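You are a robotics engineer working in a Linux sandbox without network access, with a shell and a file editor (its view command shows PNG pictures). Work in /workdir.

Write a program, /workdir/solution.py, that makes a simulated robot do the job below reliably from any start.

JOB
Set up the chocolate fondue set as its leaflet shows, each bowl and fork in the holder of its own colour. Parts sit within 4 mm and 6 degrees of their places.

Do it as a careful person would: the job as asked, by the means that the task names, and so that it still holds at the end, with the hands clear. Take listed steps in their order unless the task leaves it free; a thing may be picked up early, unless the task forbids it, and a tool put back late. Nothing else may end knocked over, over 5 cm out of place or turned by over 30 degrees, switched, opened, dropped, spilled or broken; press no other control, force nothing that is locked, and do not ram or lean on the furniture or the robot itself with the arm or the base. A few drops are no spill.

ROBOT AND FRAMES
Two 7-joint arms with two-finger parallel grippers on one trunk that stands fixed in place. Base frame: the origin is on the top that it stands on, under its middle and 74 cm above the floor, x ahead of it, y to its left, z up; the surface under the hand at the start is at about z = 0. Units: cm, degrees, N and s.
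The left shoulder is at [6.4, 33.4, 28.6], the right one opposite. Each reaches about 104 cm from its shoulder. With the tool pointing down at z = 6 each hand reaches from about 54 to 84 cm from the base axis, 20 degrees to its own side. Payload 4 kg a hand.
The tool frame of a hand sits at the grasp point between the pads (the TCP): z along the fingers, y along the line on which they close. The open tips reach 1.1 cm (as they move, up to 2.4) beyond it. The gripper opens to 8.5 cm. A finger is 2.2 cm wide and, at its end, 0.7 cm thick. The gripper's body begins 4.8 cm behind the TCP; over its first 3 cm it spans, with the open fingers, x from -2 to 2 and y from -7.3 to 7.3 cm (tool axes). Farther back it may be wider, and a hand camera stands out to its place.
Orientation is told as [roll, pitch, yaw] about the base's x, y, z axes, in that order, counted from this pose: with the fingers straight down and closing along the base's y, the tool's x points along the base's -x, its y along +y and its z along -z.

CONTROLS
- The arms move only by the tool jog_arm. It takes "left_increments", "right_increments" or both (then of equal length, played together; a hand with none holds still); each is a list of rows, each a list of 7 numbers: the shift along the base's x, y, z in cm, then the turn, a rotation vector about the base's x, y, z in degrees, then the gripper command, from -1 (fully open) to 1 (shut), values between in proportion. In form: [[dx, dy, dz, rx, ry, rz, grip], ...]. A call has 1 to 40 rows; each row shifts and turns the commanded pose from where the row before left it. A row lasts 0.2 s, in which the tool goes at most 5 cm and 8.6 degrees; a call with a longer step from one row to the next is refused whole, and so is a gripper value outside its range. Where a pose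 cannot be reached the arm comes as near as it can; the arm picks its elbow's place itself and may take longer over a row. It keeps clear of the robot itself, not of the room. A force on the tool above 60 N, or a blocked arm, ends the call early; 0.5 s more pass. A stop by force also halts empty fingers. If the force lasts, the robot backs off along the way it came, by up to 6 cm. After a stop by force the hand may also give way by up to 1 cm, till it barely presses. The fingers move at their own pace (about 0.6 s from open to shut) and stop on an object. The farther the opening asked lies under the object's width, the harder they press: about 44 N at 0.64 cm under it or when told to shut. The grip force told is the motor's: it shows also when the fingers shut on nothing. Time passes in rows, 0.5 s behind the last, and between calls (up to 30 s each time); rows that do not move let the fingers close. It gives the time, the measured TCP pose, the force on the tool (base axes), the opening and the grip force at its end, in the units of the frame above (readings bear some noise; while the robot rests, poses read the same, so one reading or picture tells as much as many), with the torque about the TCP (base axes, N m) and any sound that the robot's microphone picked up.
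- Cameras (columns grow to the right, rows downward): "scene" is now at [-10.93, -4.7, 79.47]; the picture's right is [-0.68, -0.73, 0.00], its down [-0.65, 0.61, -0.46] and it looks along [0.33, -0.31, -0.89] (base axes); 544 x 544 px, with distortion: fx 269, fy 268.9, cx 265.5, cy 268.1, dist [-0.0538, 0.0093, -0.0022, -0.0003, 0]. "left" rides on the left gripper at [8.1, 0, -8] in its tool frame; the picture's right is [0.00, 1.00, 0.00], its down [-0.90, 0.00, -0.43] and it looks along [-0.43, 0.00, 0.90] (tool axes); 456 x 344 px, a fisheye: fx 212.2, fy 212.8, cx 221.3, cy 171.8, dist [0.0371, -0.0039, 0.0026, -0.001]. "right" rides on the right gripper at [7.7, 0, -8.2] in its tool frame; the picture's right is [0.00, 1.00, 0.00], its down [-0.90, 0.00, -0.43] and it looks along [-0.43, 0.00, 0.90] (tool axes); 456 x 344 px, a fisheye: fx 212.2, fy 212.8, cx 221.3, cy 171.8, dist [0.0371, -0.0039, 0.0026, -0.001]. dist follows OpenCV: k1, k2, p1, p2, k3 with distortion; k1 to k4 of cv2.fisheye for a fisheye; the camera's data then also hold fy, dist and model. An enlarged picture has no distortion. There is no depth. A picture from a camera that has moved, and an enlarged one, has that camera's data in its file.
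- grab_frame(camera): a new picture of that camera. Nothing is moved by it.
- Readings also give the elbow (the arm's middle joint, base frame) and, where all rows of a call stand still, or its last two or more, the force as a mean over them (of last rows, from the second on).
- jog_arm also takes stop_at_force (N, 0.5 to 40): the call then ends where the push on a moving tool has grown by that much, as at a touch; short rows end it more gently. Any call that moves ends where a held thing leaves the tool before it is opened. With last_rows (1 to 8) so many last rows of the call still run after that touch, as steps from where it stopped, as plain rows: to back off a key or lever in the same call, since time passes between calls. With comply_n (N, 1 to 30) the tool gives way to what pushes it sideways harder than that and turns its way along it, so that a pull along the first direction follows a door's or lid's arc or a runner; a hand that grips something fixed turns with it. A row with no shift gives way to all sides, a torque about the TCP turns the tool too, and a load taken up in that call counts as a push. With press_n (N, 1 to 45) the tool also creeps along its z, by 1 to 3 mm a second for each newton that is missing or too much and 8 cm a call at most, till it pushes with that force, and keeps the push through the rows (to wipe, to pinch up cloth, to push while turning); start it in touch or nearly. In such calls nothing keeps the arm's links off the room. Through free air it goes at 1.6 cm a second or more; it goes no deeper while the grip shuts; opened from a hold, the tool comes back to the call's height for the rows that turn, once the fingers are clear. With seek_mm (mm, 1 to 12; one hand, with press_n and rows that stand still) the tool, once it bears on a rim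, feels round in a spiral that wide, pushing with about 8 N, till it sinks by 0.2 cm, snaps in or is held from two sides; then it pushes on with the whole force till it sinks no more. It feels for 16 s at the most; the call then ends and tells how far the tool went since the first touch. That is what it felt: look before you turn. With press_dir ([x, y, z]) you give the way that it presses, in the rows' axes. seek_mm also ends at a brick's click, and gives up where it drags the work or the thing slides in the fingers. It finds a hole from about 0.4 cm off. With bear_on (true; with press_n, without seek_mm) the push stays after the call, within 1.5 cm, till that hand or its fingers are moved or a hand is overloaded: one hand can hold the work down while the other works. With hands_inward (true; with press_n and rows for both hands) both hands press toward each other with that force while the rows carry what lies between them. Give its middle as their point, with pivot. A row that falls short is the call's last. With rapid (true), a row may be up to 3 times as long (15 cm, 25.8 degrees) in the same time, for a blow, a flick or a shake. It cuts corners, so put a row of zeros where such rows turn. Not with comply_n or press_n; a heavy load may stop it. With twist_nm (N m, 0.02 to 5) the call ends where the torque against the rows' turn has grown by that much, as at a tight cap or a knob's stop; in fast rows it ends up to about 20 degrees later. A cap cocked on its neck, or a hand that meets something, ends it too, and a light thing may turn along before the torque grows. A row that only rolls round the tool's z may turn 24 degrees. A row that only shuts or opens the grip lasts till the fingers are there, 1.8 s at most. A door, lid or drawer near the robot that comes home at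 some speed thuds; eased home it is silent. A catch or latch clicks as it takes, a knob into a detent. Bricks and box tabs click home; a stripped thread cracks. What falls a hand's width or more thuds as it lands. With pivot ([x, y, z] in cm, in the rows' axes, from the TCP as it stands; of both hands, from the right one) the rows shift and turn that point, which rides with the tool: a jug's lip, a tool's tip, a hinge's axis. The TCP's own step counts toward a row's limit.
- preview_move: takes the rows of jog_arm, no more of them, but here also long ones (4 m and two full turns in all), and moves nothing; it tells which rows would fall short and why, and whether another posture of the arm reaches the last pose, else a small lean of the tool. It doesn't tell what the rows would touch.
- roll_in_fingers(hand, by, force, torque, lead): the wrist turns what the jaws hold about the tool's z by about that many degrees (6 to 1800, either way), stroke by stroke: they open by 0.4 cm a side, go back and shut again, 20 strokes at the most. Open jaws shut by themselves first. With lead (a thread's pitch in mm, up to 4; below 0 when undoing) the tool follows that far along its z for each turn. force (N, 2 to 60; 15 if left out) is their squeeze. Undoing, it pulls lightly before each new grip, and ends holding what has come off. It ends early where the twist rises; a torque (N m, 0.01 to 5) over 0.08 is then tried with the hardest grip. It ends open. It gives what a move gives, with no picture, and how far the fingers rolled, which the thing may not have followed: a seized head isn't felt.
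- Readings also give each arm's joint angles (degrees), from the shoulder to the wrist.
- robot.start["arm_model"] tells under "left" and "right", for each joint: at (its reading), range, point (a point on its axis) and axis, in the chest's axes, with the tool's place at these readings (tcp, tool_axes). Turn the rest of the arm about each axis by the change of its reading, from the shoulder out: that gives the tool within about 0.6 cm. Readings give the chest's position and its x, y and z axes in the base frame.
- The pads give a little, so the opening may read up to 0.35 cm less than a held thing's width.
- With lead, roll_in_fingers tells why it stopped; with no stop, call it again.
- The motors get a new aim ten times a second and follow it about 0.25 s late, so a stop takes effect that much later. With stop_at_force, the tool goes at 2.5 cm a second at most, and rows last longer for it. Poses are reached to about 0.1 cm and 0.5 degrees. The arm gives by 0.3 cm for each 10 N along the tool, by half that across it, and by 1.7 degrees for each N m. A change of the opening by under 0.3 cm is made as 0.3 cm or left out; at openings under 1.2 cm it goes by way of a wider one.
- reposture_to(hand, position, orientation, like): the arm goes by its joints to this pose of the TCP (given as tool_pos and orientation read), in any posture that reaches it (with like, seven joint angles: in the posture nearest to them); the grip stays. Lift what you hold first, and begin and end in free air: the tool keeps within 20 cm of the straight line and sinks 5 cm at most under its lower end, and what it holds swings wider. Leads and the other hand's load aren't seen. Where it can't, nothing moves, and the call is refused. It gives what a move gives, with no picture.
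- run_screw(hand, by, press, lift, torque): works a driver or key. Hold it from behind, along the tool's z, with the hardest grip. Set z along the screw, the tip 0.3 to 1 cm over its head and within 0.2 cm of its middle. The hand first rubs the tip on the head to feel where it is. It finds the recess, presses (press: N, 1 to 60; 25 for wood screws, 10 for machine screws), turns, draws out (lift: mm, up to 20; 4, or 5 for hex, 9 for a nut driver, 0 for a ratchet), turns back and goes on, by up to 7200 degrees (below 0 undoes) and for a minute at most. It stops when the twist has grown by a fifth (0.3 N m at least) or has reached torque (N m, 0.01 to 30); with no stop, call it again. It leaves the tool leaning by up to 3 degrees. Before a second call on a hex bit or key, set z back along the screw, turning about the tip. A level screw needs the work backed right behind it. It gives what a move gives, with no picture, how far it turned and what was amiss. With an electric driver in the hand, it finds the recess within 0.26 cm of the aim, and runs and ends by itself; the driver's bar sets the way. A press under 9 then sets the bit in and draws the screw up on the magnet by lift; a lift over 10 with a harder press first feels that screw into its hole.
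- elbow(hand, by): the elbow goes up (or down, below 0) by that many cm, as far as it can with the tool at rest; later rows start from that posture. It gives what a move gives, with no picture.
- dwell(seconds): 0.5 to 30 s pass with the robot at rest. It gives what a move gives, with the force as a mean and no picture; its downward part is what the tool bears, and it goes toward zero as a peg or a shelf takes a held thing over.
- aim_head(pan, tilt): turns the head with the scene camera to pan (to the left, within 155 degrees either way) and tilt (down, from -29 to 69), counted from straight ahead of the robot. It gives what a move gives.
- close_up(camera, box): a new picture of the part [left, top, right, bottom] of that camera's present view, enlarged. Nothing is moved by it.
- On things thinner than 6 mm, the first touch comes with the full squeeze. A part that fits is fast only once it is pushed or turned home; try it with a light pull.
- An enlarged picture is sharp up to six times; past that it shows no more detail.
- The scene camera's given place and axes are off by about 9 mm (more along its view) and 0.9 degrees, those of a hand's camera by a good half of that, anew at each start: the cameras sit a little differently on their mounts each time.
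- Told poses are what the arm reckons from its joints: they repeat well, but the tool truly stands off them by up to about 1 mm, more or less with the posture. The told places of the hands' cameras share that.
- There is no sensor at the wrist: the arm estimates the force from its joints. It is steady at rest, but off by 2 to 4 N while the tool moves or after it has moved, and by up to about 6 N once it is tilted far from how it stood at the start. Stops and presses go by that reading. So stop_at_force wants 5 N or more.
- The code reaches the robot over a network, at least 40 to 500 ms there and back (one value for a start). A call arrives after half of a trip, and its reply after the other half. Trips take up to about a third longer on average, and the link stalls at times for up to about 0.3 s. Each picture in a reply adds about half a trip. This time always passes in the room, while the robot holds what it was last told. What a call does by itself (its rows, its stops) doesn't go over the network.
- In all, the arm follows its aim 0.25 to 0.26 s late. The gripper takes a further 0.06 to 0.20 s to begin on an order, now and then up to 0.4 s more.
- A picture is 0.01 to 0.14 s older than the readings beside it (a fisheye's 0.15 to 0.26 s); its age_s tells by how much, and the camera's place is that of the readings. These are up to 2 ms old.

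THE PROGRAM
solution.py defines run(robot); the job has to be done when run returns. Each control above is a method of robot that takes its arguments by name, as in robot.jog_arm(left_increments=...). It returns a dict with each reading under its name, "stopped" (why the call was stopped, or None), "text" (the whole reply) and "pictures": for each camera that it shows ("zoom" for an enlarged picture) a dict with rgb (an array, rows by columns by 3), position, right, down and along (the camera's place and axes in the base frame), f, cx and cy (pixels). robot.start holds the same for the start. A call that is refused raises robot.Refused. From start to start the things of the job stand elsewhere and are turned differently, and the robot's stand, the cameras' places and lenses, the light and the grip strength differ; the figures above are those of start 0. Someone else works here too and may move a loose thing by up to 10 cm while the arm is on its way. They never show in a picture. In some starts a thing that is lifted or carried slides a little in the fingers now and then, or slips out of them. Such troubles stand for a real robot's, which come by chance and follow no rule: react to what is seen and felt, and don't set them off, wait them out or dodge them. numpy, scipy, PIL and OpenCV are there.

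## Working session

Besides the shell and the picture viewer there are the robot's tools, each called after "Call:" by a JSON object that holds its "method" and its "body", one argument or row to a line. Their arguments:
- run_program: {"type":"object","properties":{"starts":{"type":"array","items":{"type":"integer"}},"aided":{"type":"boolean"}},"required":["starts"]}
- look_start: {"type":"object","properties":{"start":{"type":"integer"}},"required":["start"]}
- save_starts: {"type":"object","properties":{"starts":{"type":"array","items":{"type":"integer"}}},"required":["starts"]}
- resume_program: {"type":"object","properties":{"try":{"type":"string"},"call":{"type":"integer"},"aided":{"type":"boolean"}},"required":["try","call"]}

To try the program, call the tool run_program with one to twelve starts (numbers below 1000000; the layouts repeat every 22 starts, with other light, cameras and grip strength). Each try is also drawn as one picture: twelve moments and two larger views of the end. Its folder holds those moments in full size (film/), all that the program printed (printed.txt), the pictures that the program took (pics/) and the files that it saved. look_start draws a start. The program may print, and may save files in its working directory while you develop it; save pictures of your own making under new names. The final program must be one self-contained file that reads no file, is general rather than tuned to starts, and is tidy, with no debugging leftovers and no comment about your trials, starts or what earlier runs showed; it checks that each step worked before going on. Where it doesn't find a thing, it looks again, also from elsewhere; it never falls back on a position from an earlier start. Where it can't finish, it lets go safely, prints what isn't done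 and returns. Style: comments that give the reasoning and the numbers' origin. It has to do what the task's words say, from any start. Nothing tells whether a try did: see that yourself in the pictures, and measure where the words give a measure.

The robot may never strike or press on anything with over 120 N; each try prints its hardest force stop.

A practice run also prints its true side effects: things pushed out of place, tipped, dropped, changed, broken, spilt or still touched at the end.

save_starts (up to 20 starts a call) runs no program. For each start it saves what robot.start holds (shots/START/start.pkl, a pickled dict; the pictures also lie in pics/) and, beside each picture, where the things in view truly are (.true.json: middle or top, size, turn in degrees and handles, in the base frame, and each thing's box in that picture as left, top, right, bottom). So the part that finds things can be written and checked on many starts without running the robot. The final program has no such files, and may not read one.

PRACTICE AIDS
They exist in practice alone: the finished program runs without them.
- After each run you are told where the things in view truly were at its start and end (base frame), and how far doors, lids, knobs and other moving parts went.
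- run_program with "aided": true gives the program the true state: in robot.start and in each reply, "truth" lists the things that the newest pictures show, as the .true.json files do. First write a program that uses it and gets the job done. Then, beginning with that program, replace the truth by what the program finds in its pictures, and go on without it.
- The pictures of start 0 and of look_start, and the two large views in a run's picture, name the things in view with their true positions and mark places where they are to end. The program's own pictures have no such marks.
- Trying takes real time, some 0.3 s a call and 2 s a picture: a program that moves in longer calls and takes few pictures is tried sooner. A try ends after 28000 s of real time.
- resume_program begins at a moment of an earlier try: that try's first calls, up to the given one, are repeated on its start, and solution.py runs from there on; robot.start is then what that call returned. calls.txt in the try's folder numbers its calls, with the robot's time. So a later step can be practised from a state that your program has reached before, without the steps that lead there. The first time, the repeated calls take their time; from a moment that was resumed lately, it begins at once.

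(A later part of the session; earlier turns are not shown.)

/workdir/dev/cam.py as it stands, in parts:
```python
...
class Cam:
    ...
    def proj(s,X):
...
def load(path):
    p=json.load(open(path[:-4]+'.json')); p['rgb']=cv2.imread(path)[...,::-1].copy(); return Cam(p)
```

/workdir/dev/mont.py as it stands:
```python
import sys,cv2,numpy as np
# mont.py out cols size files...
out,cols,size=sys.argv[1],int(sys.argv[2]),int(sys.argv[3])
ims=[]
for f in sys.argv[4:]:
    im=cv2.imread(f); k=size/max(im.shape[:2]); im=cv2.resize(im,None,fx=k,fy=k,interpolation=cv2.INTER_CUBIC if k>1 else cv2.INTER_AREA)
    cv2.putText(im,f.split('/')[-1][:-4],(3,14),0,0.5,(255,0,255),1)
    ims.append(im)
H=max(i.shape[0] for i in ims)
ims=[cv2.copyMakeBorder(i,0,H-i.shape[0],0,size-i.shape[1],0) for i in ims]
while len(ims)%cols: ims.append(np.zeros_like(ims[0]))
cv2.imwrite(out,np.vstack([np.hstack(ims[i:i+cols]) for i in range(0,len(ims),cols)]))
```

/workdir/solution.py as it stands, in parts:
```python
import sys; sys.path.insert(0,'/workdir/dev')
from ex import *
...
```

Call:
{"method": "run_program", "body": {
  "starts": [1],
  "aided": true
}}

```text
start 1: the program ran to its end; ended at 65 s after 89 calls; force stops 0; side effects: none; picture: runs/007_start1/film.png
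truly, at the start (base frame, cm): fondue board middle [25.7, -42.1, 3.8], turned 89.0 degrees; burner cup middle [4.6, -44.0, 1.1], turned 25.0 degrees; tea light middle [41.3, -55.8, 0.8], turned -71.0 degrees; stand leg middle [23.4, -16.7, 4.6], turned 81.0 degrees; stand leg middle [24.2, -11.7, 4.6], turned 81.0 degrees; stand leg middle [25.0, -6.8, 4.6], turned 81.0 degrees; pot ring middle [22.5, -71.7, 0.9], turned 84.0 degrees; fondue pot middle [7.1, -65.3, 3.3], turned 0.0 degrees; fondue pot lid middle [38.6, -67.7, 1.8], turned -30.0 degrees; green dip bowl middle [33.6, -6.9, 1.6], turned 4.0 degrees; green fondue fork middle [19.2, -13.2, 8.5], turned 81.0 degrees; yellow dip bowl middle [39.8, -15.1, 1.6], turned -14.0 degrees; yellow fondue fork middle [19.9, -8.7, 8.5], turned 81.0 degrees; red dip bowl middle [8.8, -12.9, 1.6], turned -46.0 degrees; red fondue fork middle [20.6, -4.1, 8.5], turned 81.0 degrees; blue dip bowl middle [43.7, -37.7, 1.6], turned 32.0 degrees
truly, at the end (base frame, cm): fondue board middle [25.7, -42.1, 3.8], turned 89.0 degrees; burner cup middle [4.6, -44.0, 1.1], turned 25.0 degrees; tea light middle [41.3, -55.8, 0.8], turned -71.0 degrees; stand leg middle [23.4, -16.7, 4.6], turned 81.0 degrees; stand leg middle [24.2, -11.7, 4.6], turned 81.0 degrees; stand leg middle [25.0, -6.8, 4.6], turned 81.0 degrees; pot ring middle [22.5, -71.7, 0.9], turned 84.0 degrees; fondue pot middle [7.1, -65.3, 3.3], turned 0.0 degrees; fondue pot lid middle [38.6, -67.7, 1.8], turned -30.0 degrees; green dip bowl middle [33.6, -6.9, 1.6], turned 4.0 degrees; green fondue fork middle [19.2, -13.2, 8.5], turned 81.0 degrees; yellow dip bowl middle [39.8, -15.1, 1.6], turned -14.0 degrees; yellow fondue fork middle [19.9, -8.7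, 8.5], turned 81.0 degrees; red dip bowl middle [8.8, -12.9, 1.6], turned -46.0 degrees; red fondue fork middle [20.6, -4.1, 8.5], turned 81.0 degrees; blue dip bowl middle [43.7, -37.7, 1.6], turned 32.0 degrees

>> close_up real 1.0 ['zoom'] None
    tea light1 [186, 138, 254, 205] 6.61 times; it has an f, cx and cy of its own
>> jog_arm real 2.2 [] None
   at [46.21, -38.13, 15.13] [-0.3, -0.2, 170.2] [27.0, 30.1, 49.8, 108.9, -28.4, 54.4, 26.4] [0.4, -0.2, 0.3] err [-0.07  0.02  0.06]
>> grab_frame real 1.4 ['right'] None
>> close_up real 1.2 ['zoom'] None
    blue dip bowl0 [181, 130, 261, 210] 5.57 times; it has an f, cx and cy of its own
>> jog_arm real 1.0 [] None
   at [50.24, -37.74, 11.4] [0.1, -24.9, 180.0] [16.7, 53.2, 42.7, 76.6, -24.6, 86.2, 27.1] [-2.2, 3.3, 1.6] err [ 0.01 -0.04 -0.03]
>> grab_frame real 1.4 ['right'] None
>> close_up real 1.4 ['zoom'] None
    blue dip bowl1 [177, 128, 264, 216] 5.07 times; it has an f, cx and cy of its own
>> jog_arm real 1.8 [] None
   at [40.0, -25.0, 29.99] [0.0, 0.0, -170.0] [55.5, 7.7, 48.9, 102.0, -6.1, 72.9, 4.9] [0.9, 0.5, 0.0] err [ 0.    0.   -0.01]
>> jog_arm real 2.1 [] None
   at [31.66, -11.2, 35.74] [0.1, 0.1, -170.1] [72.7, 2.9, 34.7, 94.7, -1.6, 82.8, -27.9] [-0.3, -0.7, 2.1] err [-0.04  0.    0.01]
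>> grab_frame real 1.3 ['right'] None
>> close_up real 1.1 ['zoom'] None
    K0 [155, 105, 287, 237] 3.25 times; it has an f, cx and cy of its own
>> close_up real 1.1 ['zoom'] None
    Kb0 [211, 143, 268, 201] 7.73 times; it has an f, cx and cy of its own
>> close_up real 1.0 ['zoom'] None
    Kc0 [196, 166, 263, 233] 6.58 times; it has an f, cx and cy of its own
>> jog_arm real 2.0 [] None
   at [39.19, -6.48, 26.14] [-0.4, -25.1, -160.3] [50.6, 37.9, 32.0, 70.5, -20.0, 101.9, -0.1] [0.1, 1.8, -0.3] err [-0.04  0.07  0.12]
>> grab_frame real 1.3 ['right'] None
>> close_up real 1.2 ['zoom'] None
    K1 [150, 98, 295, 243] 2.92 times; it has an f, cx and cy of its own
>> close_up real 1.2 ['zoom'] None
    Kb1 [210, 137, 273, 200] 7.08 times; it has an f, cx and cy of its own
>> close_up real 1.1 ['zoom'] None
    Kc1 [194, 174, 263, 242] 6.33 times; it has an f, cx and cy of its own
>> jog_arm real 2.2 [] None
   at [27.26, 2.51, 34.96] [0.3, -10.0, -110.0] [72.5, 21.5, 18.9, 73.5, -3.8, 95.7, 15.7] [1.7, 0.9, -0.6] err [ 0.11 -0.02 -0.14]
>> grab_frame real 1.9 ['right'] None
>> close_up real 1.2 ['zoom'] None
    K2 [157, 109, 283, 235] 3.43 times; it has an f, cx and cy of its own
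>> close_up real 1.3 ['zoom'] None
    Kb2 [197, 154, 250, 207] 8.02 times; it has an f, cx and cy of its own
>> close_up real 1.0 ['zoom'] None
    Kc2 [180, 170, 242, 233] 7.00 times; it has an f, cx and cy of its own
```

```bash
cd /workdir && head -62 runs/007_start1/printed.txt | grep -v '^>>'; P=runs/007_start1/pics; ls $P/*zoom.png | wc -l; python3 dev/mont.py /tmp/a.png 5 400 $(ls $P/*zoom.png | head -24)
```

```text
   at [45.09, 24.94, 40.03] [0.0, 0.0, 0.0] [16.5, 11.5, 6.6, 76.3, -1.4, 92.2, 169.9] [1.0, -1.7, 0.9] err [ 0.09 -0.06  0.03]
   at [39.91, -44.98, 30.07] [0.0, -0.1, 90.1] [17.4, 9.1, 43.7, 100.1, -6.7, 73.5, -62.0] [0.4, 1.6, 1.0] err [-0.09  0.02  0.07]
      [39.95, -44.88, 30.04] [0.0, -0.1, 89.9] [0.5, 2.3, 0.3] [-0.5, 0.14, 0.01]
      [39.95, -44.88, 30.05] [0.0, -0.1, 89.9] [0.5, 2.3, 0.4] [-0.51, 0.13, 0.02]
[0.05, 0, 0]
      [39.95, -44.89, 30.05] [0.0, -0.1, 89.9] [0.6, 2.3, 0.3] [-0.51, 0.15, 0.04]
[0.05, 0, 0]
      [40.1, -44.94, 30.06] [0.0, -0.2, 89.9] [0.1, 0.6, 0.7] [-0.35, 0.01, -0.05]
[-0.05, 0, 0]
      [40.04, -44.97, 30.04] [0.0, -0.1, 89.9] [-0.6, 0.2, 0.3] [-0.23, -0.11, -0.23]
[-0.05, 0, 0]
      [39.99, -44.9, 30.06] [0.0, -0.1, 89.9] [-1.5, -0.1, 0.5] [-0.11, -0.38, -0.18]
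[0, 0.05, 0]
      [39.99, -44.91, 30.06] [0.0, -0.1, 89.9] [-1.5, -0.1, 0.4] [-0.11, -0.36, -0.17]
[0, -0.1, 0]
      [39.99, -44.91, 30.06] [0.0, -0.1, 89.9] [-1.5, 0.0, 0.4] [-0.12, -0.35, -0.19]
[0, 0, -0.1]
      [39.9, -44.96, 29.93] [0.0, -0.2, 89.9] [0.0, 0.0, 0.7] [-0.03, -0.09, -0.13]
[0, 0, -1]
      [39.94, -44.99, 28.97] [0.0, -0.2, 89.9] [-0.1, 0.8, 1.3] [-0.21, 0.03, 0.08]
[0, 0, -1]
      [39.95, -45.0, 27.97] [0.0, -0.1, 90.0] [0.3, 1.0, 2.0] [-0.27, -0.11, 0.01]
[0, 0, 2]
      [39.91, -44.96, 29.98] [-0.1, -0.1, 89.9] [0.3, 0.3, -0.4] [-0.04, 0.01, 0.04]
rot [0.2, 0, 0]
      [39.92, -44.96, 29.95] [0.0, -0.1, 89.9] [0.3, 0.5, -0.1] [-0.08, 0.01, 0.03]
rot [0.2, 0, 0]
      [39.92, -44.96, 29.95] [0.0, -0.1, 89.9] [0.3, 0.5, -0.1] [-0.07, 0.01, 0.04]
rot [-0.2, 0, 0]
      [39.92, -44.96, 29.95] [0.0, -0.1, 89.9] [0.3, 0.4, -0.2] [-0.08, 0.02, 0.04]
rot [0, 0.2, 0]
      [39.92, -44.96, 29.95] [0.0, -0.1, 89.9] [0.3, 0.5, -0.1] [-0.07, 0.04, 0.03]
rot [0, -0.2, 0]
      [39.92, -44.96, 29.95] [0.0, -0.1, 89.9] [0.3, 0.5, -0.1] [-0.08, 0.01, 0.05]
   at [25.75, -49.9, 26.32] [0.0, -0.1, 89.9] [10.7, -6.8, 47.2, 119.6, 5.4, 65.2, -56.1] [0.1, 0.4, -0.4] err [ 0.05 -0.02  0.01]
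    B0 [127, 77, 315, 266] 2.13 times; it has an f, cx and cy of its own
   at [33.39, -49.66, 22.92] [-0.3, -10.2, 135.2] [2.2, 17.0, 46.0, 107.6, -13.4, 71.3, 4.3] [-1.8, 0.7, 0.3] err [ 0.11  0.02 -0.04]
33
```

View /tmp/a.png

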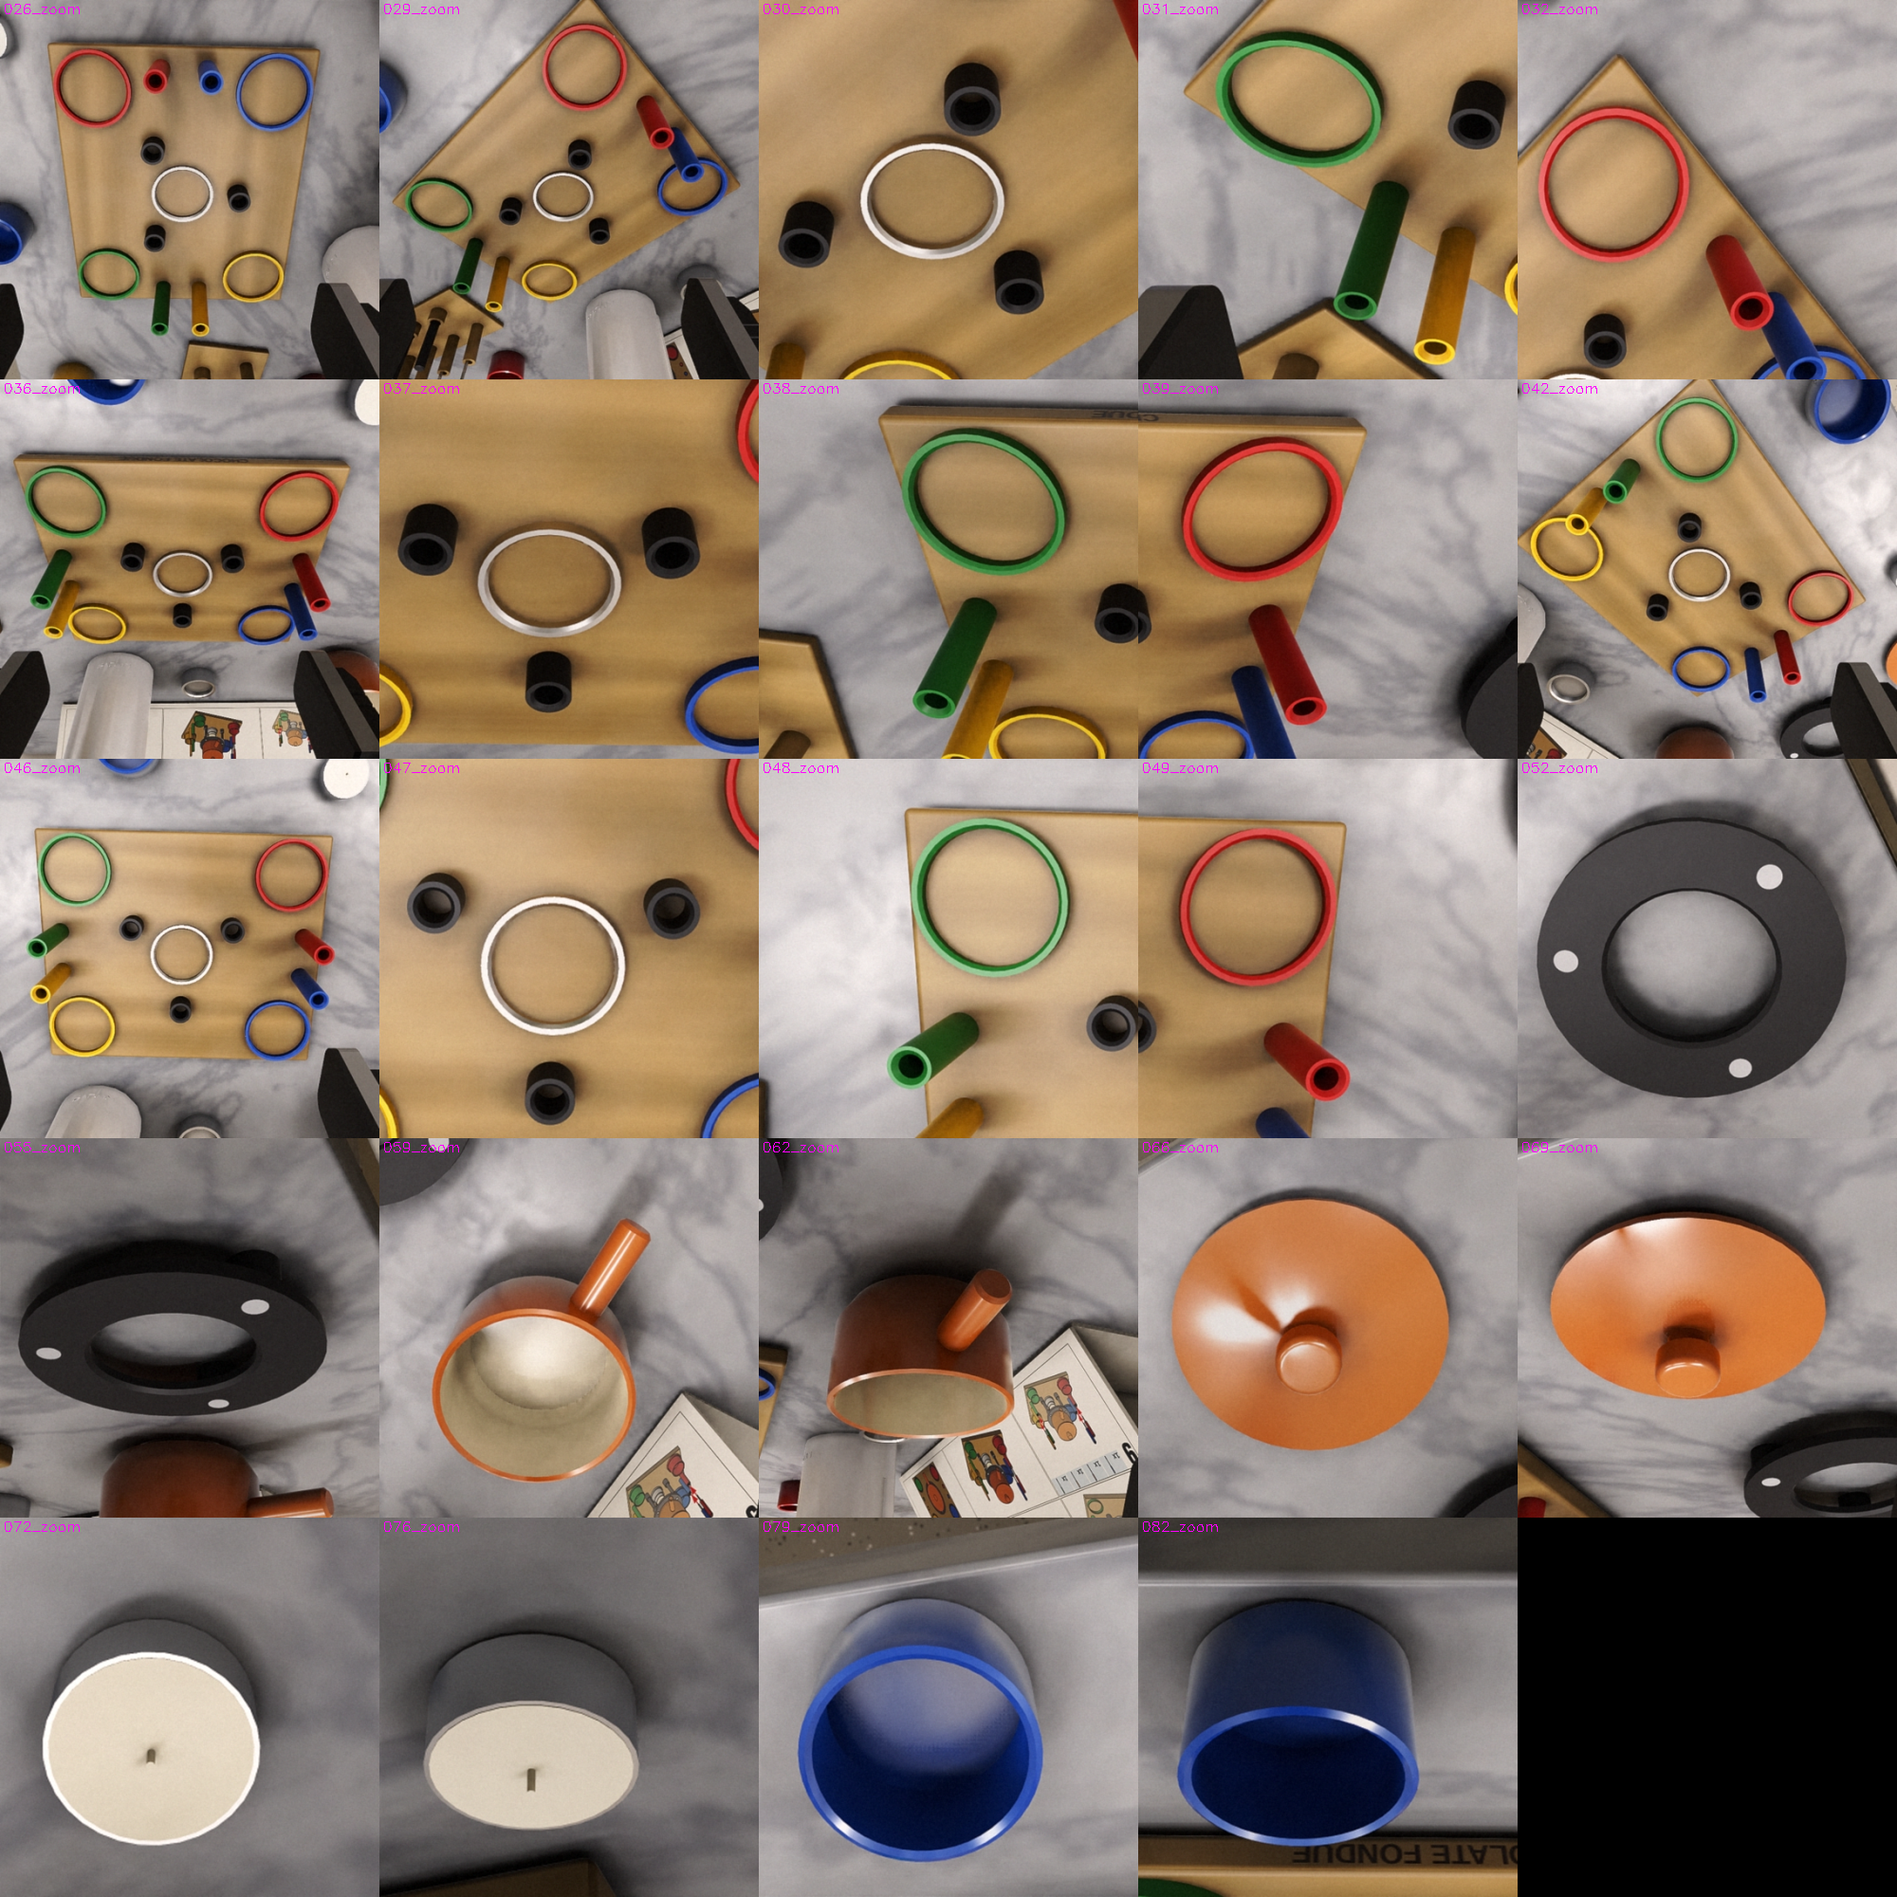

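```bash
cd /workdir && cat > dev/rect.py <<'E'
import sys;sys.path.insert(0,'/workdir/dev')
from cam import *
def rect(c,O,U,V,ur,vr,k,grid=1,gamma=0.7):
    us=np.arange(ur[0],ur[1],1/k); vs=np.arange(vr[0],vr[1],1/k)
    X=np.array(O,float)+us[None,:,None]*np.array(U,float)+vs[:,None,None]*np.array(V,float)
    uv=c.proj(X).astype(np.float32)
    im=cv2.remap(c.rgb,uv[...,0],uv[...,1],cv2.INTER_CUBIC)[...,::-1]
    im=(255*(im/255)**gamma).astype(np.uint8).copy(); ov=im.copy()
    for x in np.arange(np.ceil(ur[0]/grid)*grid,ur[1],grid):
        u=int(round((x-ur[0])*k)); cv2.line(ov,(u,0),(u,im.shape[0]),(0,0,255) if abs(x/grid/5-round(x/grid/5))<1e-6 else (255,200,0),1); cv2.putText(im,'%g'%round(x,2),(u,10),0,0.35,(0,0,0))
    for y in np.arange(np.ceil(vr[0]/grid)*grid,vr[1],grid):
        v=int(round((y-vr[0])*k)); cv2.line(ov,(0,v),(im.shape[1],v),(0,0,255) if abs(y/grid/5-round(y/grid/5))<1e-6 else (255,200,0),1); cv2.putText(im,'%g'%round(y,2),(0,v),0,0.35,(0,0,0))
    return cv2.addWeighted(im,0.65,ov,0.35,0)
E
python3 - <<'E'
import sys;sys.path.insert(0,'dev')
from rect import *
P='runs/007_start1/pics/'
a=np.radians(-1); U=[np.cos(a),np.sin(a),0]; V=[-np.sin(a),np.cos(a),0]
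c=load(P+'046_zoom.png')
cv2.imwrite('/tmp/a.png',np.hstack([rect(c,[25.7,-42.1,z],V,U,(-14,14),(-12,12),30) for z in (2.2,7.6)]))
E
P=runs/007_start1/pics;python3 dev/mont.py /tmp/b.png 5 380 $(ls $P/*zoom.png | tail -9)
```

```text
(no output)
```

View /tmp/a.png

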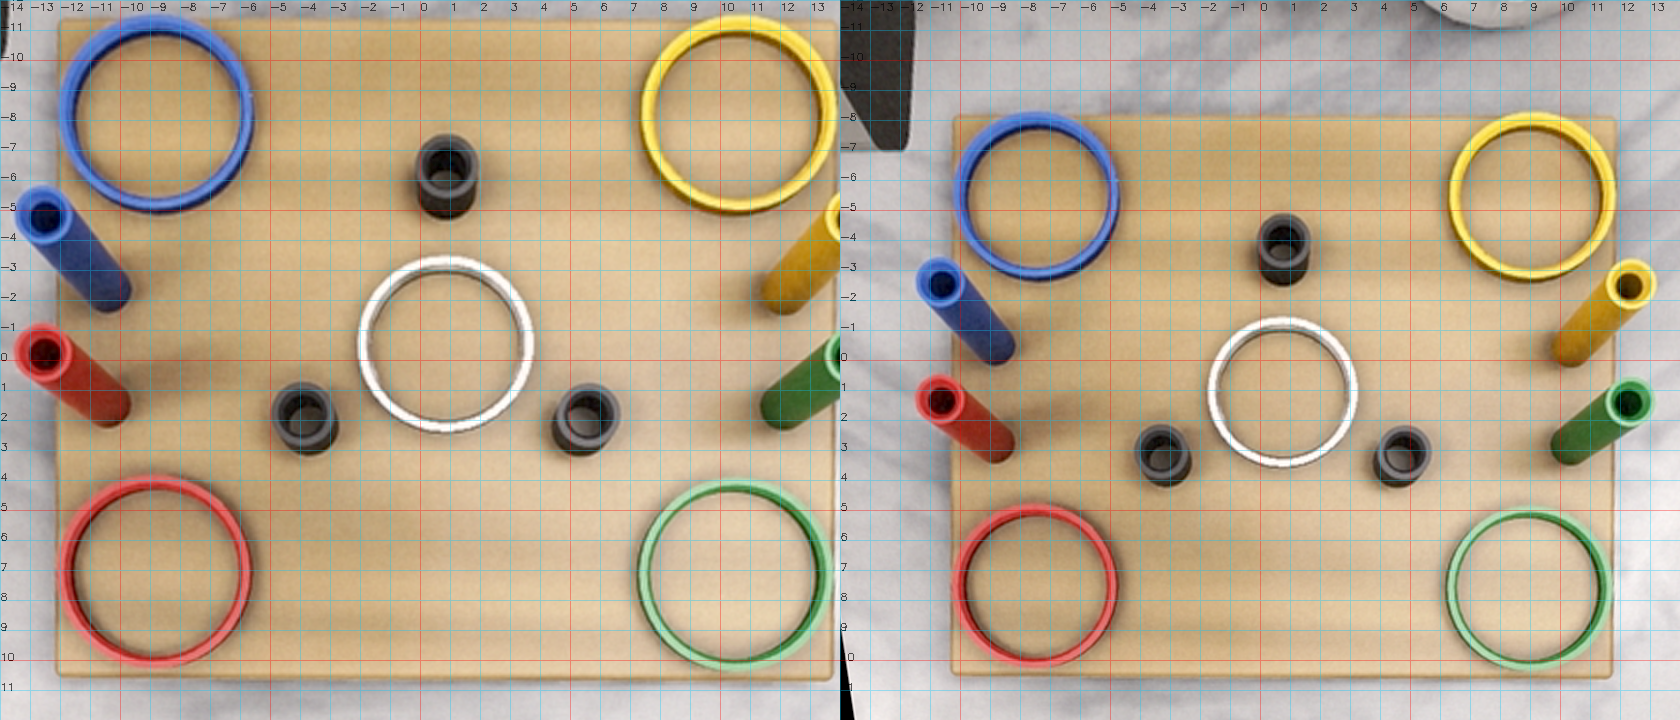

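View /tmp/b.png

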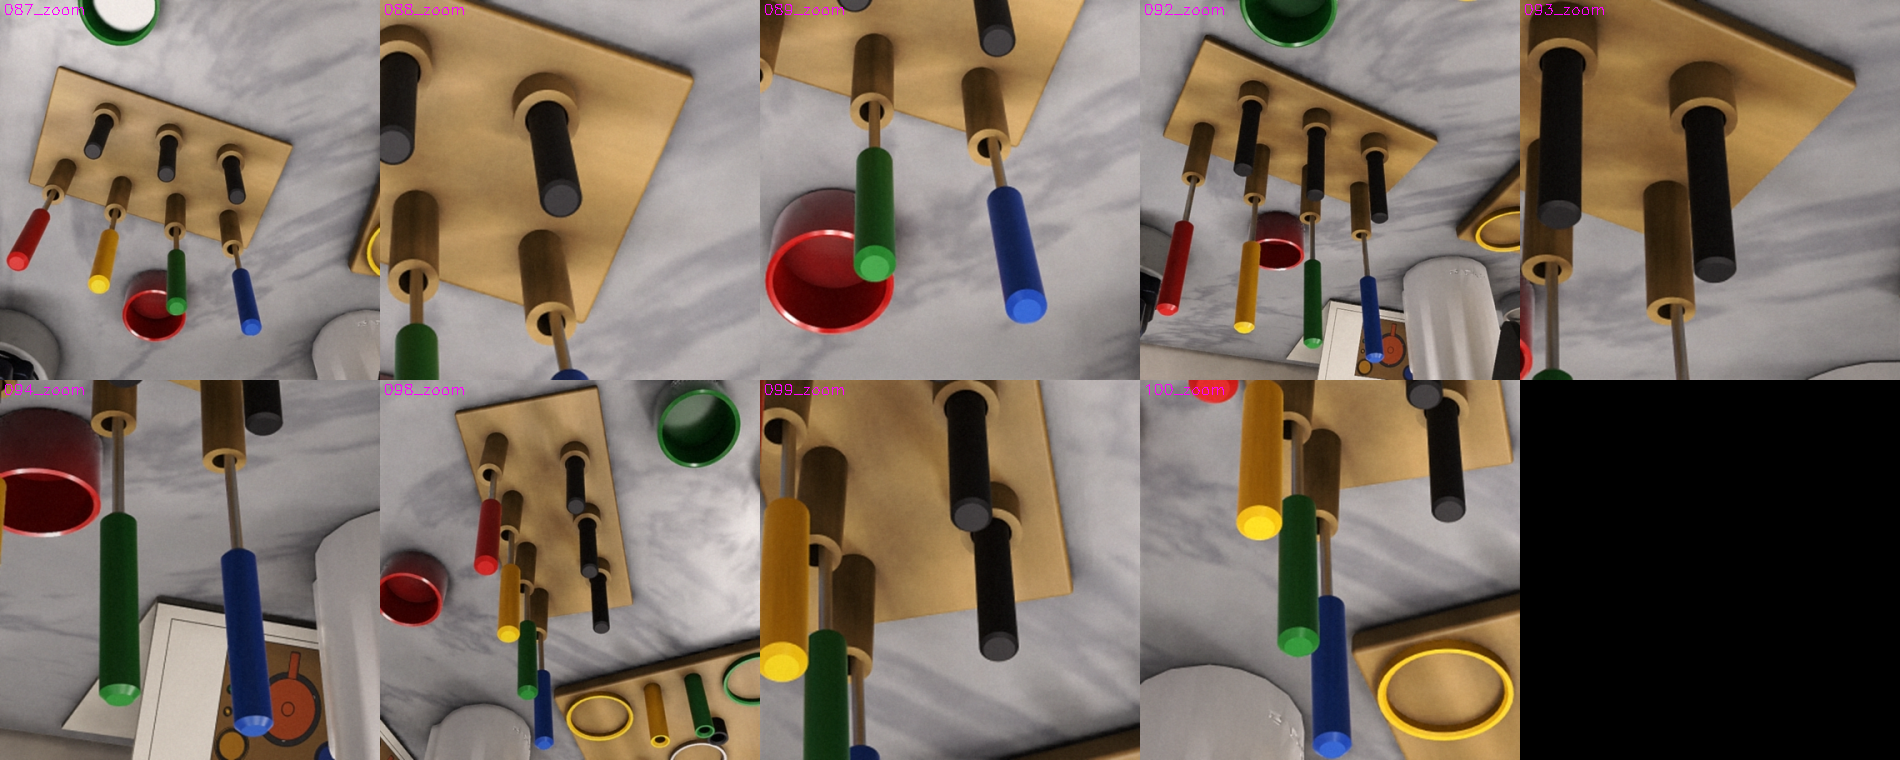

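```bash
cd /workdir && cat > dev/ba.py <<'E'
import sys;sys.path.insert(0,'/workdir/dev')
from cam import *; from kin import *
import pickle,copy
from scipy.optimize import least_squares
from scipy.ndimage import map_coordinates
np.set_printoptions(precision=3,suppress=True,linewidth=150)
def corrected(c,d):
    c2=copy.copy(c); c2.p=c.p+c.R@d[:3]; c2.R=c.R@Rot.from_rotvec(np.radians(d[3:6])).as_matrix(); return c2
def circ(c,r,n=48,a0=0,a1=360):
    t=np.radians(a0+(np.arange(n)+.5)*(a1-a0)/n); N=np.c_[np.cos(t),np.sin(t),0*t]
    return np.array(c)+r*N, np.c_[-np.sin(t),np.cos(t),0*t], N
def prep(c):
    c.im=cv2.GaussianBlur(np.sqrt(c.rgb.astype(np.float32)/255),(0,0),0.7)
def match(c,P,T,reach):
    uv=c.proj(P); t=c.proj(P+T*0.01)-uv; t/=np.linalg.norm(t,axis=1)[:,None]; n=np.c_[-t[:,1],t[:,0]]
    d=np.arange(-reach-1,reach+1.01,0.5)
    prof=0
    for k in (-1,0,1):
        S=(uv[:,None]+n[:,None]*d[None,:,None]+k*t[:,None]).astype(np.float32)
        prof=prof+cv2.remap(c.im,S[...,0],S[...,1],cv2.INTER_CUBIC,borderMode=cv2.BORDER_REPLICATE)/3
    g=np.linalg.norm(prof[:,2:]-prof[:,:-2],axis=2); d=d[1:-1]
    pk=(g[:,1:-1]>=g[:,2:])&(g[:,1:-1]>g[:,:-2])&(g[:,1:-1]>0.025)
    sc=np.where(pk,np.sqrt(g[:,1:-1])*np.exp(-0.5*(d[1:-1]/(0.6*reach))**2),0); i=sc.argmax(1)+1; r=np.arange(len(P))
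    a,b,cc=g[r,i-1],g[r,i],g[r,i+1]; off=d[i]+0.5*0.5*(a-cc)/(a-2*b+cc-1e-9)
    H,W=c.rgb.shape[:2]
    ok=(sc.max(1)>0)&(uv[:,0]>4)&(uv[:,0]<W-5)&(uv[:,1]>4)&(uv[:,1]<H-5)
    return uv+n*off[:,None],n,ok
def solve(views,model,par,free,reaches,verbose=True):
    "model(par,cam)->P,T,vis ; par dict incl 'cam'"
    keys=[(k,np.size(par[k])) for k in free]
    def unpack(x):
        p=dict(par);i=0
        for k,n in keys: p[k]=x[i:i+n] if n>1 else x[i]; i+=n
        return p
    x=np.concatenate([np.atleast_1d(np.array(par[k],float)) for k in free])
    for reach in reaches:
        p=unpack(x);obs=[]
        for j,c in enumerate(views):
            cc=corrected(c,p['cam']+p.get('v%d'%j,0)); P,T,vis=model(p,cc); m,n,ok=match(cc,P,T,reach); obs.append((m,n,ok&vis))
        def res(x):
            p=unpack(x);o=[]
            for j,(c,(m,n,ok)) in enumerate(zip(views,obs)):
                cc=corrected(c,p['cam']+p.get('v%d'%j,0)); P,T,vis=model(p,cc); o.append(((cc.proj(P[ok])-m[ok])*n[ok]).sum(1))
            for k in free:
                if k[0]=='v' and k[1:].isdigit(): o.append(p[k]/np.array([.05]*3+[.1]*3))
            return np.concatenate(o)
        s=least_squares(res,x,loss='cauchy',f_scale=max(0.4,reach/6),max_nfev=12); x=s.x
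        if verbose: print(reach,len(s.fun),np.median(np.abs(s.fun)))
    return unpack(x)
def draw(views,model,p,out,cols=4,size=480):
    ims=[]
    for j,c in enumerate(views):
        cc=corrected(c,p['cam']+p.get('v%d'%j,0)); P,T,vis=model(p,cc); k=size/c.rgb.shape[1]
        im=cv2.resize((255*(c.rgb[...,::-1]/255)**0.7).astype(np.uint8),(size,size),interpolation=cv2.INTER_CUBIC)
        for u in cc.proj(P[vis]):
            if np.abs(u).max()<2000: cv2.circle(im,tuple(np.round(((u+.5)*k-.5)*16).astype(int)),14,(255,0,255),-1,cv2.LINE_AA,4)
        ims.append(im)
    while len(ims)%cols: ims.append(ims[0]*0)
    cv2.imwrite(out,np.vstack([np.hstack(ims[i:i+cols]) for i in range(0,len(ims),cols)]))
class M:
    def __init__(s,cam): s.c=cam; s.P=[];s.T=[];s.V=[]
    def top(s,c,r,n=48):
        P,T,N=circ(c,r,n); s.P.append(P);s.T.append(T);s.V.append(np.ones(n,bool))
    def near(s,c,r,n=48,sg=1,th=0.25):
        P,T,N=circ(c,r,n); d=s.c.p-P; d/=np.linalg.norm(d,axis=1)[:,None]; s.P.append(P);s.T.append(T);s.V.append(sg*(d*N).sum(1)>th)
    def line(s,a,b,n=20,vis=True):
        a=np.array(a,float);b=np.array(b,float);t=(np.arange(n)+.5)/n; s.P.append(a+t[:,None]*(b-a)); s.T.append(np.tile((b-a)/np.linalg.norm(b-a),(n,1))); s.V.append(np.full(n,vis))
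    def sides(s,a,b,r,n=12):
        a=np.array(a,float);b=np.array(b,float);ax=(b-a)/np.linalg.norm(b-a); d=s.c.p-a; d-=ax*(d@ax); L=np.linalg.norm(d); d/=L; w=np.cross(ax,d); k=min(r/L,0.999)
        for sg in (1,-1):
            o=r*(k*d+sg*np.sqrt(1-k*k)*w); s.line(a+o,b+o,n,L>3*r)
    def out(s): return np.vstack(s.P),np.vstack(s.T),np.concatenate(s.V)
def views_of(run,names):
    o=pickle.load(open(run+'/out.pkl','rb')); vs=[]
    for n in names:
        c=Cam(o[n]['pictures']['zoom']); prep(c); vs.append(c)
    return vs
E
cat > dev/ba_board.py <<'E'
from ba import *
def board(p,c,full=True):
    x,y,a=p['pose']; a=np.radians(a); U=np.array([np.cos(a),np.sin(a),0]);V=np.array([-U[1],U[0],0]); O=np.array([x,y,0]); Z=np.array([0,0,1.])
    m=M(c)
    for su in (1,-1):
        for sv in (1,-1):
            C=O+su*p['hu']*U+sv*p['hv']*V
            m.top(C+Z*p['hz'],p['hr']); m.near(C+Z*p['bz'],p['hr'])
            if full: m.near(C+Z*p['bz'],p['hi'],sg=-1); m.near(C+Z*p['hz'],p['hc'],sg=-1)
            C=O+su*p['tu']*U+sv*p['tv']*V
            m.top(C+Z*p['tz'],p['tr'],20); m.sides(C+Z*2,C+Z*7.2,p['tr'],8)
    C=O+p['cu']*U
    m.top(C+Z*p['wz'],p['wr']); 
    if full: m.near(C+Z*p['bz'],p['wi'],sg=-1)
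    for t in (60,180,300):
        t=np.radians(t); S=C+p['sR']*(np.cos(t)*U+np.sin(t)*V)
        m.near(S+Z*p['sz'],p['sr'],24,sg=-1,th=0.05); m.near(S+Z*p['bz'],p['sr'],24,th=0.05); m.sides(S+Z*1.8,S+Z*3,p['sr'],4)
    return m.out()
if __name__=='__main__':
    vs=views_of('runs/007_start1',['B0','B1','B2','B3','B4'])
    p=dict(cam=np.zeros(6),pose=[25.7,-42.1,-1],hu=7.65,hv=9.7,hz=2.2,hr=3.2,hi=2.8,hc=2.95,bz=1.6,tu=2,tv=11.5,tz=7.6,tr=0.8,cu=0,wz=2.1,wr=2.9,wi=2.5,sR=5.3,sz=3.2,sr=1.0)
    b=lambda p,c:board(p,c,False)
    p=solve(vs,b,p,['cam','pose'],[20,16,12,8,6,4]); print(p['cam'],p['pose'])
    geo=[k for k in p if k not in('cam','pose')]
    p=solve(vs,b,p,['cam','pose']+[g for g in geo if g not in('hi','hc','wi')],[4,3,2]); print({k:np.round(v,3) for k,v in p.items()})
    vs+=views_of('runs/007_start1',[a+b for a in 'CGR' for b in '124'])
    p=solve(vs,board,p,['cam','pose']+geo,[5,3,3,2]); print({k:np.round(v,3) for k,v in p.items()})
    pickle.dump(p,open('/tmp/p_board.pkl','wb'))
    draw(vs[:12],board,p,'/tmp/a.png')
E
time python3 dev/ba_board.py
```

```text
20 2563 3.633633561209844
16 2587 1.781693390096226
12 2585 1.3284804214421526
8 2582 0.9849382163601458
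6 2578 0.6741013427867686
4 2573 0.5243921580590145
[ 0.854 -0.216 -0.077  0.386  0.034  0.565] [ 25.611 -42.111  -1.821]
4 2575 0.26546447938421086
3 2577 0.22289947264029572
2 2566 0.2185203418506264
{'cam': array([ 0.73 , -0.389,  1.229,  0.089,  0.179,  0.241]), 'pose': array([ 25.623, -42.109,  -1.503]), 'hu': np.float64(7.406), 'hv': np.float64(9.371), 'hz': np.float64(2.197), 'hr': np.float64(3.107), 'hi': np.float64(2.8), 'hc': np.float64(2.95), 'bz': np.float64(1.669), 'tu': np.float64(1.877), 'tv': np.float64(11.047), 'tz': np.float64(7.503), 'tr': np.float64(0.77), 'cu': np.float64(-0.0), 'wz': np.float64(2.097), 'wr': np.float64(2.825), 'wi': np.float64(2.5), 'sR': np.float64(5.132), 'sz': np.float64(3.377), 'sr': np.float64(0.978)}
5 5115 0.29496003685828204
3 5096 0.2606612191924191
3 5094 0.2597109253513113
2 5041 0.25219156384669167
{'cam': array([ 0.708, -0.386,  1.18 ,  0.139,  0.212,  0.123]), 'pose': array([ 25.626, -42.114,  -1.377]), 'hu': np.float64(7.417), 'hv': np.float64(9.39), 'hz': np.float64(2.181), 'hr': np.float64(3.112), 'hi': np.float64(2.725), 'hc': np.float64(2.881), 'bz': np.float64(1.621), 'tu': np.float64(1.879), 'tv': np.float64(11.072), 'tz': np.float64(7.511), 'tr': np.float64(0.779), 'cu': np.float64(0.004), 'wz': np.float64(2.098), 'wr': np.float64(2.823), 'wi': np.float64(2.561), 'sR': np.float64(5.141), 'sz': np.float64(3.386), 'sr': np.float64(0.981)}
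real	0m23.145s
user	0m30.777s
sys	0m0.205s
```

View /tmp/a.png

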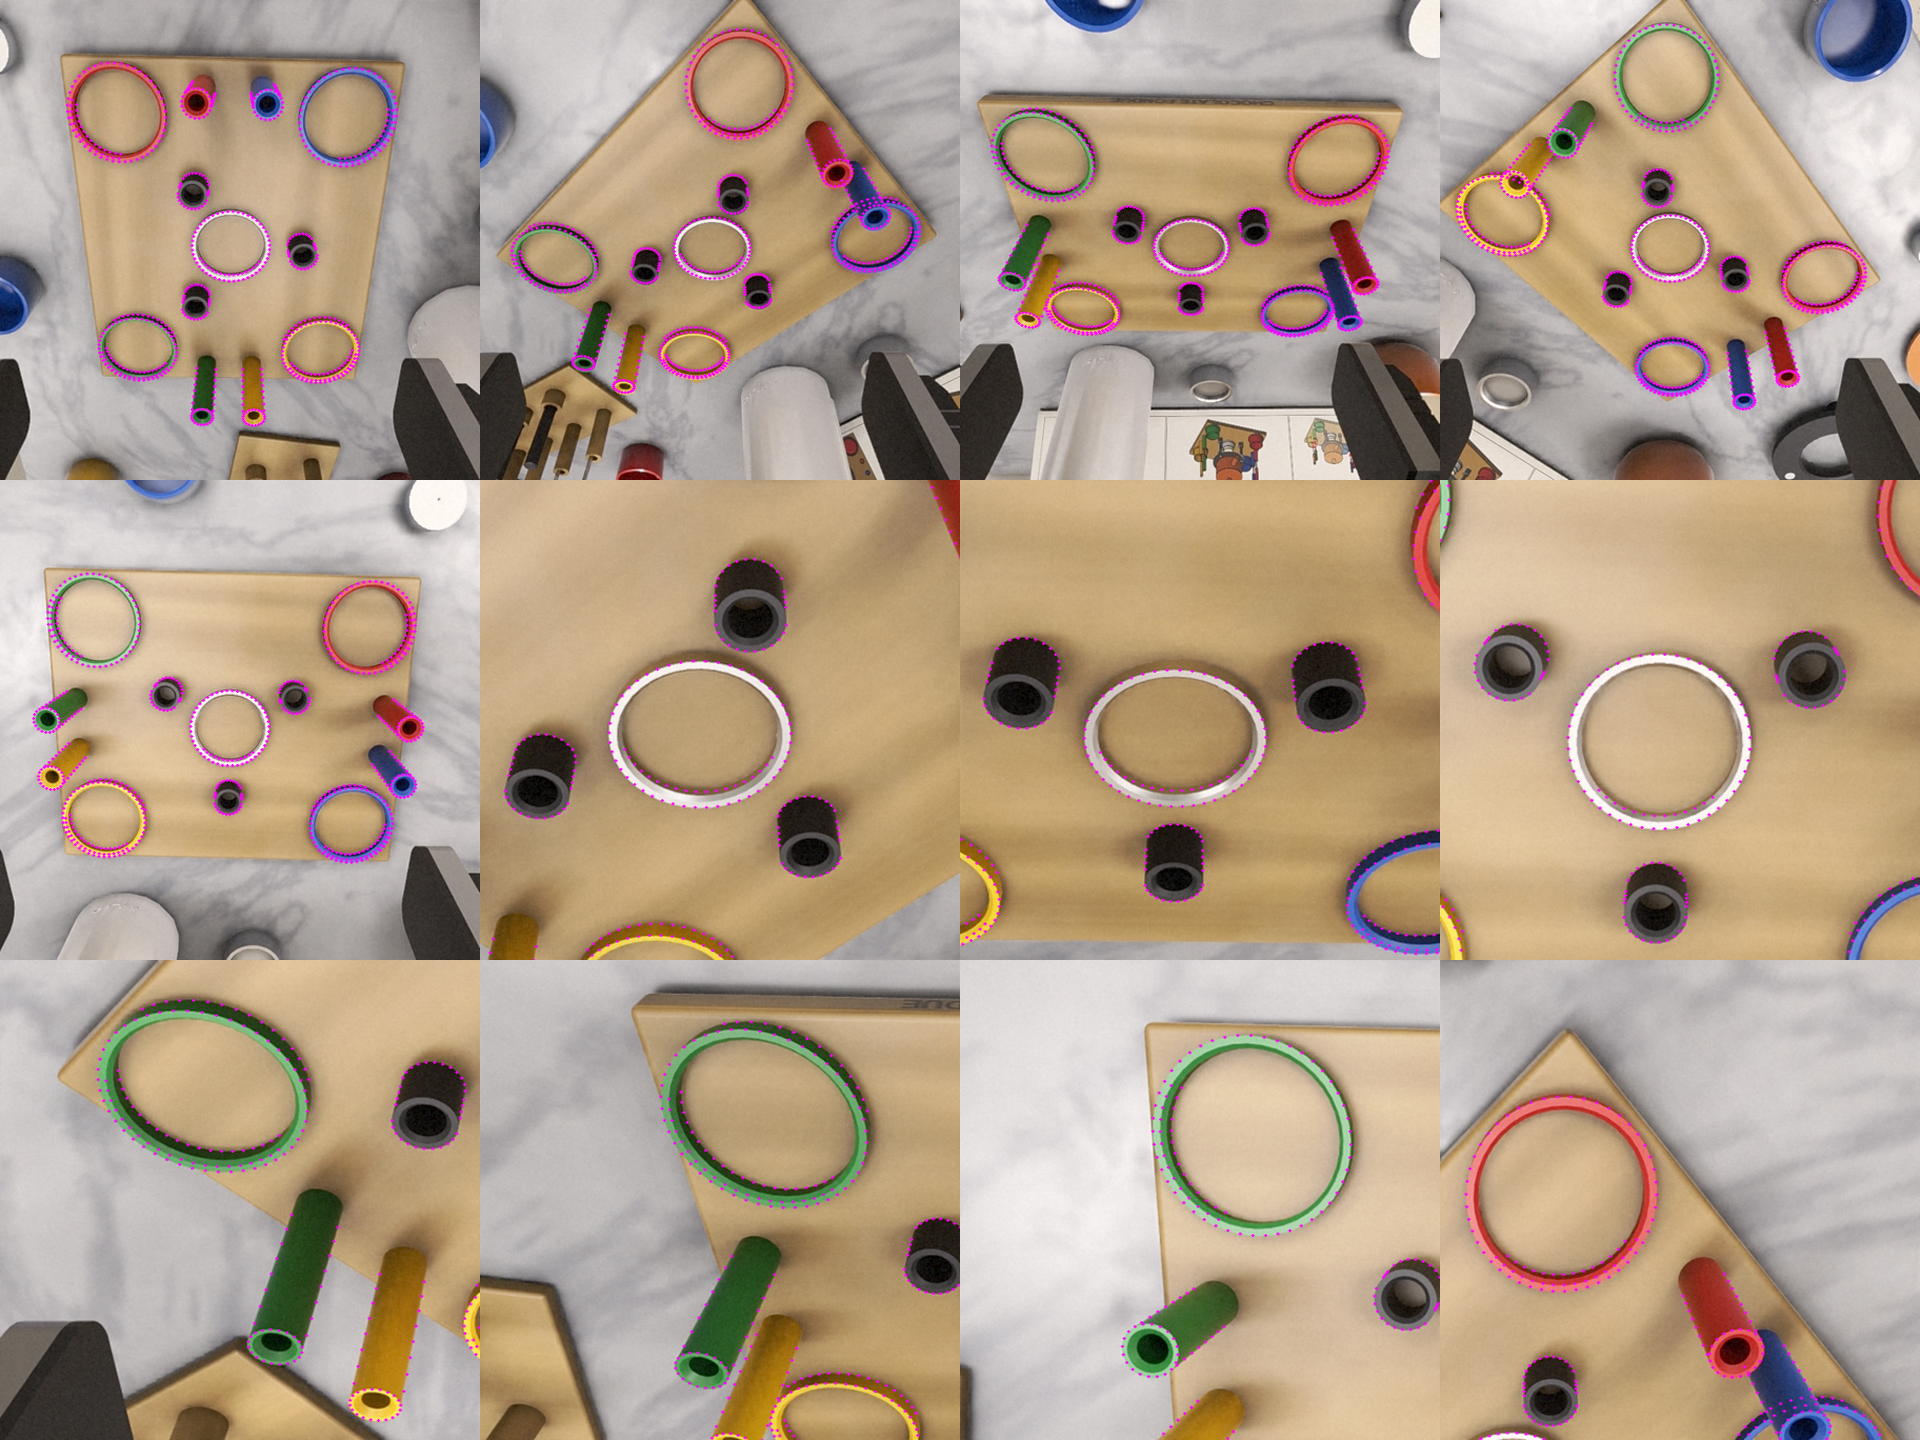

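```bash
cd /workdir && cat > dev/ba2.py <<'E'
from ba_board import *
p=pickle.load(open('/tmp/p_board.pkl','rb'))
vs=views_of('runs/007_start1',['B0','B1','B2','B3','B4']+[a+b for a in 'CGR' for b in '124'])
def outline(p,c):
    x,y,a=p['pose']; a=np.radians(a); U=np.array([np.cos(a),np.sin(a),0]);V=np.array([-U[1],U[0],0]); O=np.array([x,y,0]); Z=np.array([0,0,1.])
    m=M(c)
    for N,h,W,w in((U,p['L'],V,12),(-U,p['L'],V,12),(V,p['W'],U,10),(-V,p['W'],U,10)):
        out=(c.p-O)@N-h
        z=p['bz']-0.08 if out<0 else 0.08
        m.line(O+N*h+Z*z-W*w,O+N*h+Z*z+W*w,30,out<-4)
    return m.out()
p['L']=10.7;p['W']=12.6
q=solve(vs,outline,p,['L','W'],[6,4,3]); print(q['L'],q['W'])
# tea light, bowl, ring with the same camera
def cyl(p,c):
    m=M(c); C=np.array([*p['xy'],0.]); Z=np.array([0,0,1.])
    m.top(C+Z*p['h'],p['r'],64); 
    if p.get('foot',True): m.near(C+Z*p['z0'],p['r'],64,th=0.2)
    return m.out()
for name,xy,r,h,foot in(('tea light',[41.3,-55.8],1.9,1.3,1),('blue dip bowl',[43.7,-37.7],2.7,3.2,1),('pot ring',[22.5,-71.7],6.4,1.8,0),('fondue pot',[7.1,-65.3],5.2,6.6,0),('fondue pot lid',[38.6,-67.7],5.3,0.8,0)):
    v=views_of('runs/007_start1',[name+'0',name+'1'])
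    q=dict(cam=p['cam'],xy=xy,r=r,h=h,z0=0.,foot=foot)
    q=solve(v,cyl,q,['xy'],[25,15],False); q=solve(v,cyl,q,['xy','r','h']+(['z0'] if foot else []),[12,8,5,3],False); print(name,{k:np.round(x,3) for k,x in q.items() if k!='cam'})
E
time python3 dev/ba2.py
```

```text
6 519 1.0387404376069171
4 512 0.7108141789706599
3 502 0.6597805366185103
10.784125402939976 12.696807628143182
tea light {'xy': array([ 41.293, -55.859]), 'r': np.float64(1.869), 'h': np.float64(1.564), 'z0': np.float64(0.093), 'foot': np.int64(1)}
blue dip bowl {'xy': array([ 43.693, -37.793]), 'r': np.float64(2.658), 'h': np.float64(3.107), 'z0': np.float64(0.122), 'foot': np.int64(1)}
pot ring {'xy': array([ 22.395, -71.703]), 'r': np.float64(6.325), 'h': np.float64(1.72), 'z0': np.float64(0.0), 'foot': np.int64(0)}
fondue pot {'xy': array([  7.136, -63.676]), 'r': np.float64(5.19), 'h': np.float64(6.768), 'z0': np.float64(0.0), 'foot': np.int64(0)}
fondue pot lid {'xy': array([ 38.475, -67.7  ]), 'r': np.float64(5.226), 'h': np.float64(0.854), 'z0': np.float64(0.0), 'foot': np.int64(0)}
real	0m1.084s
user	0m1.122s
sys	0m0.155s
```

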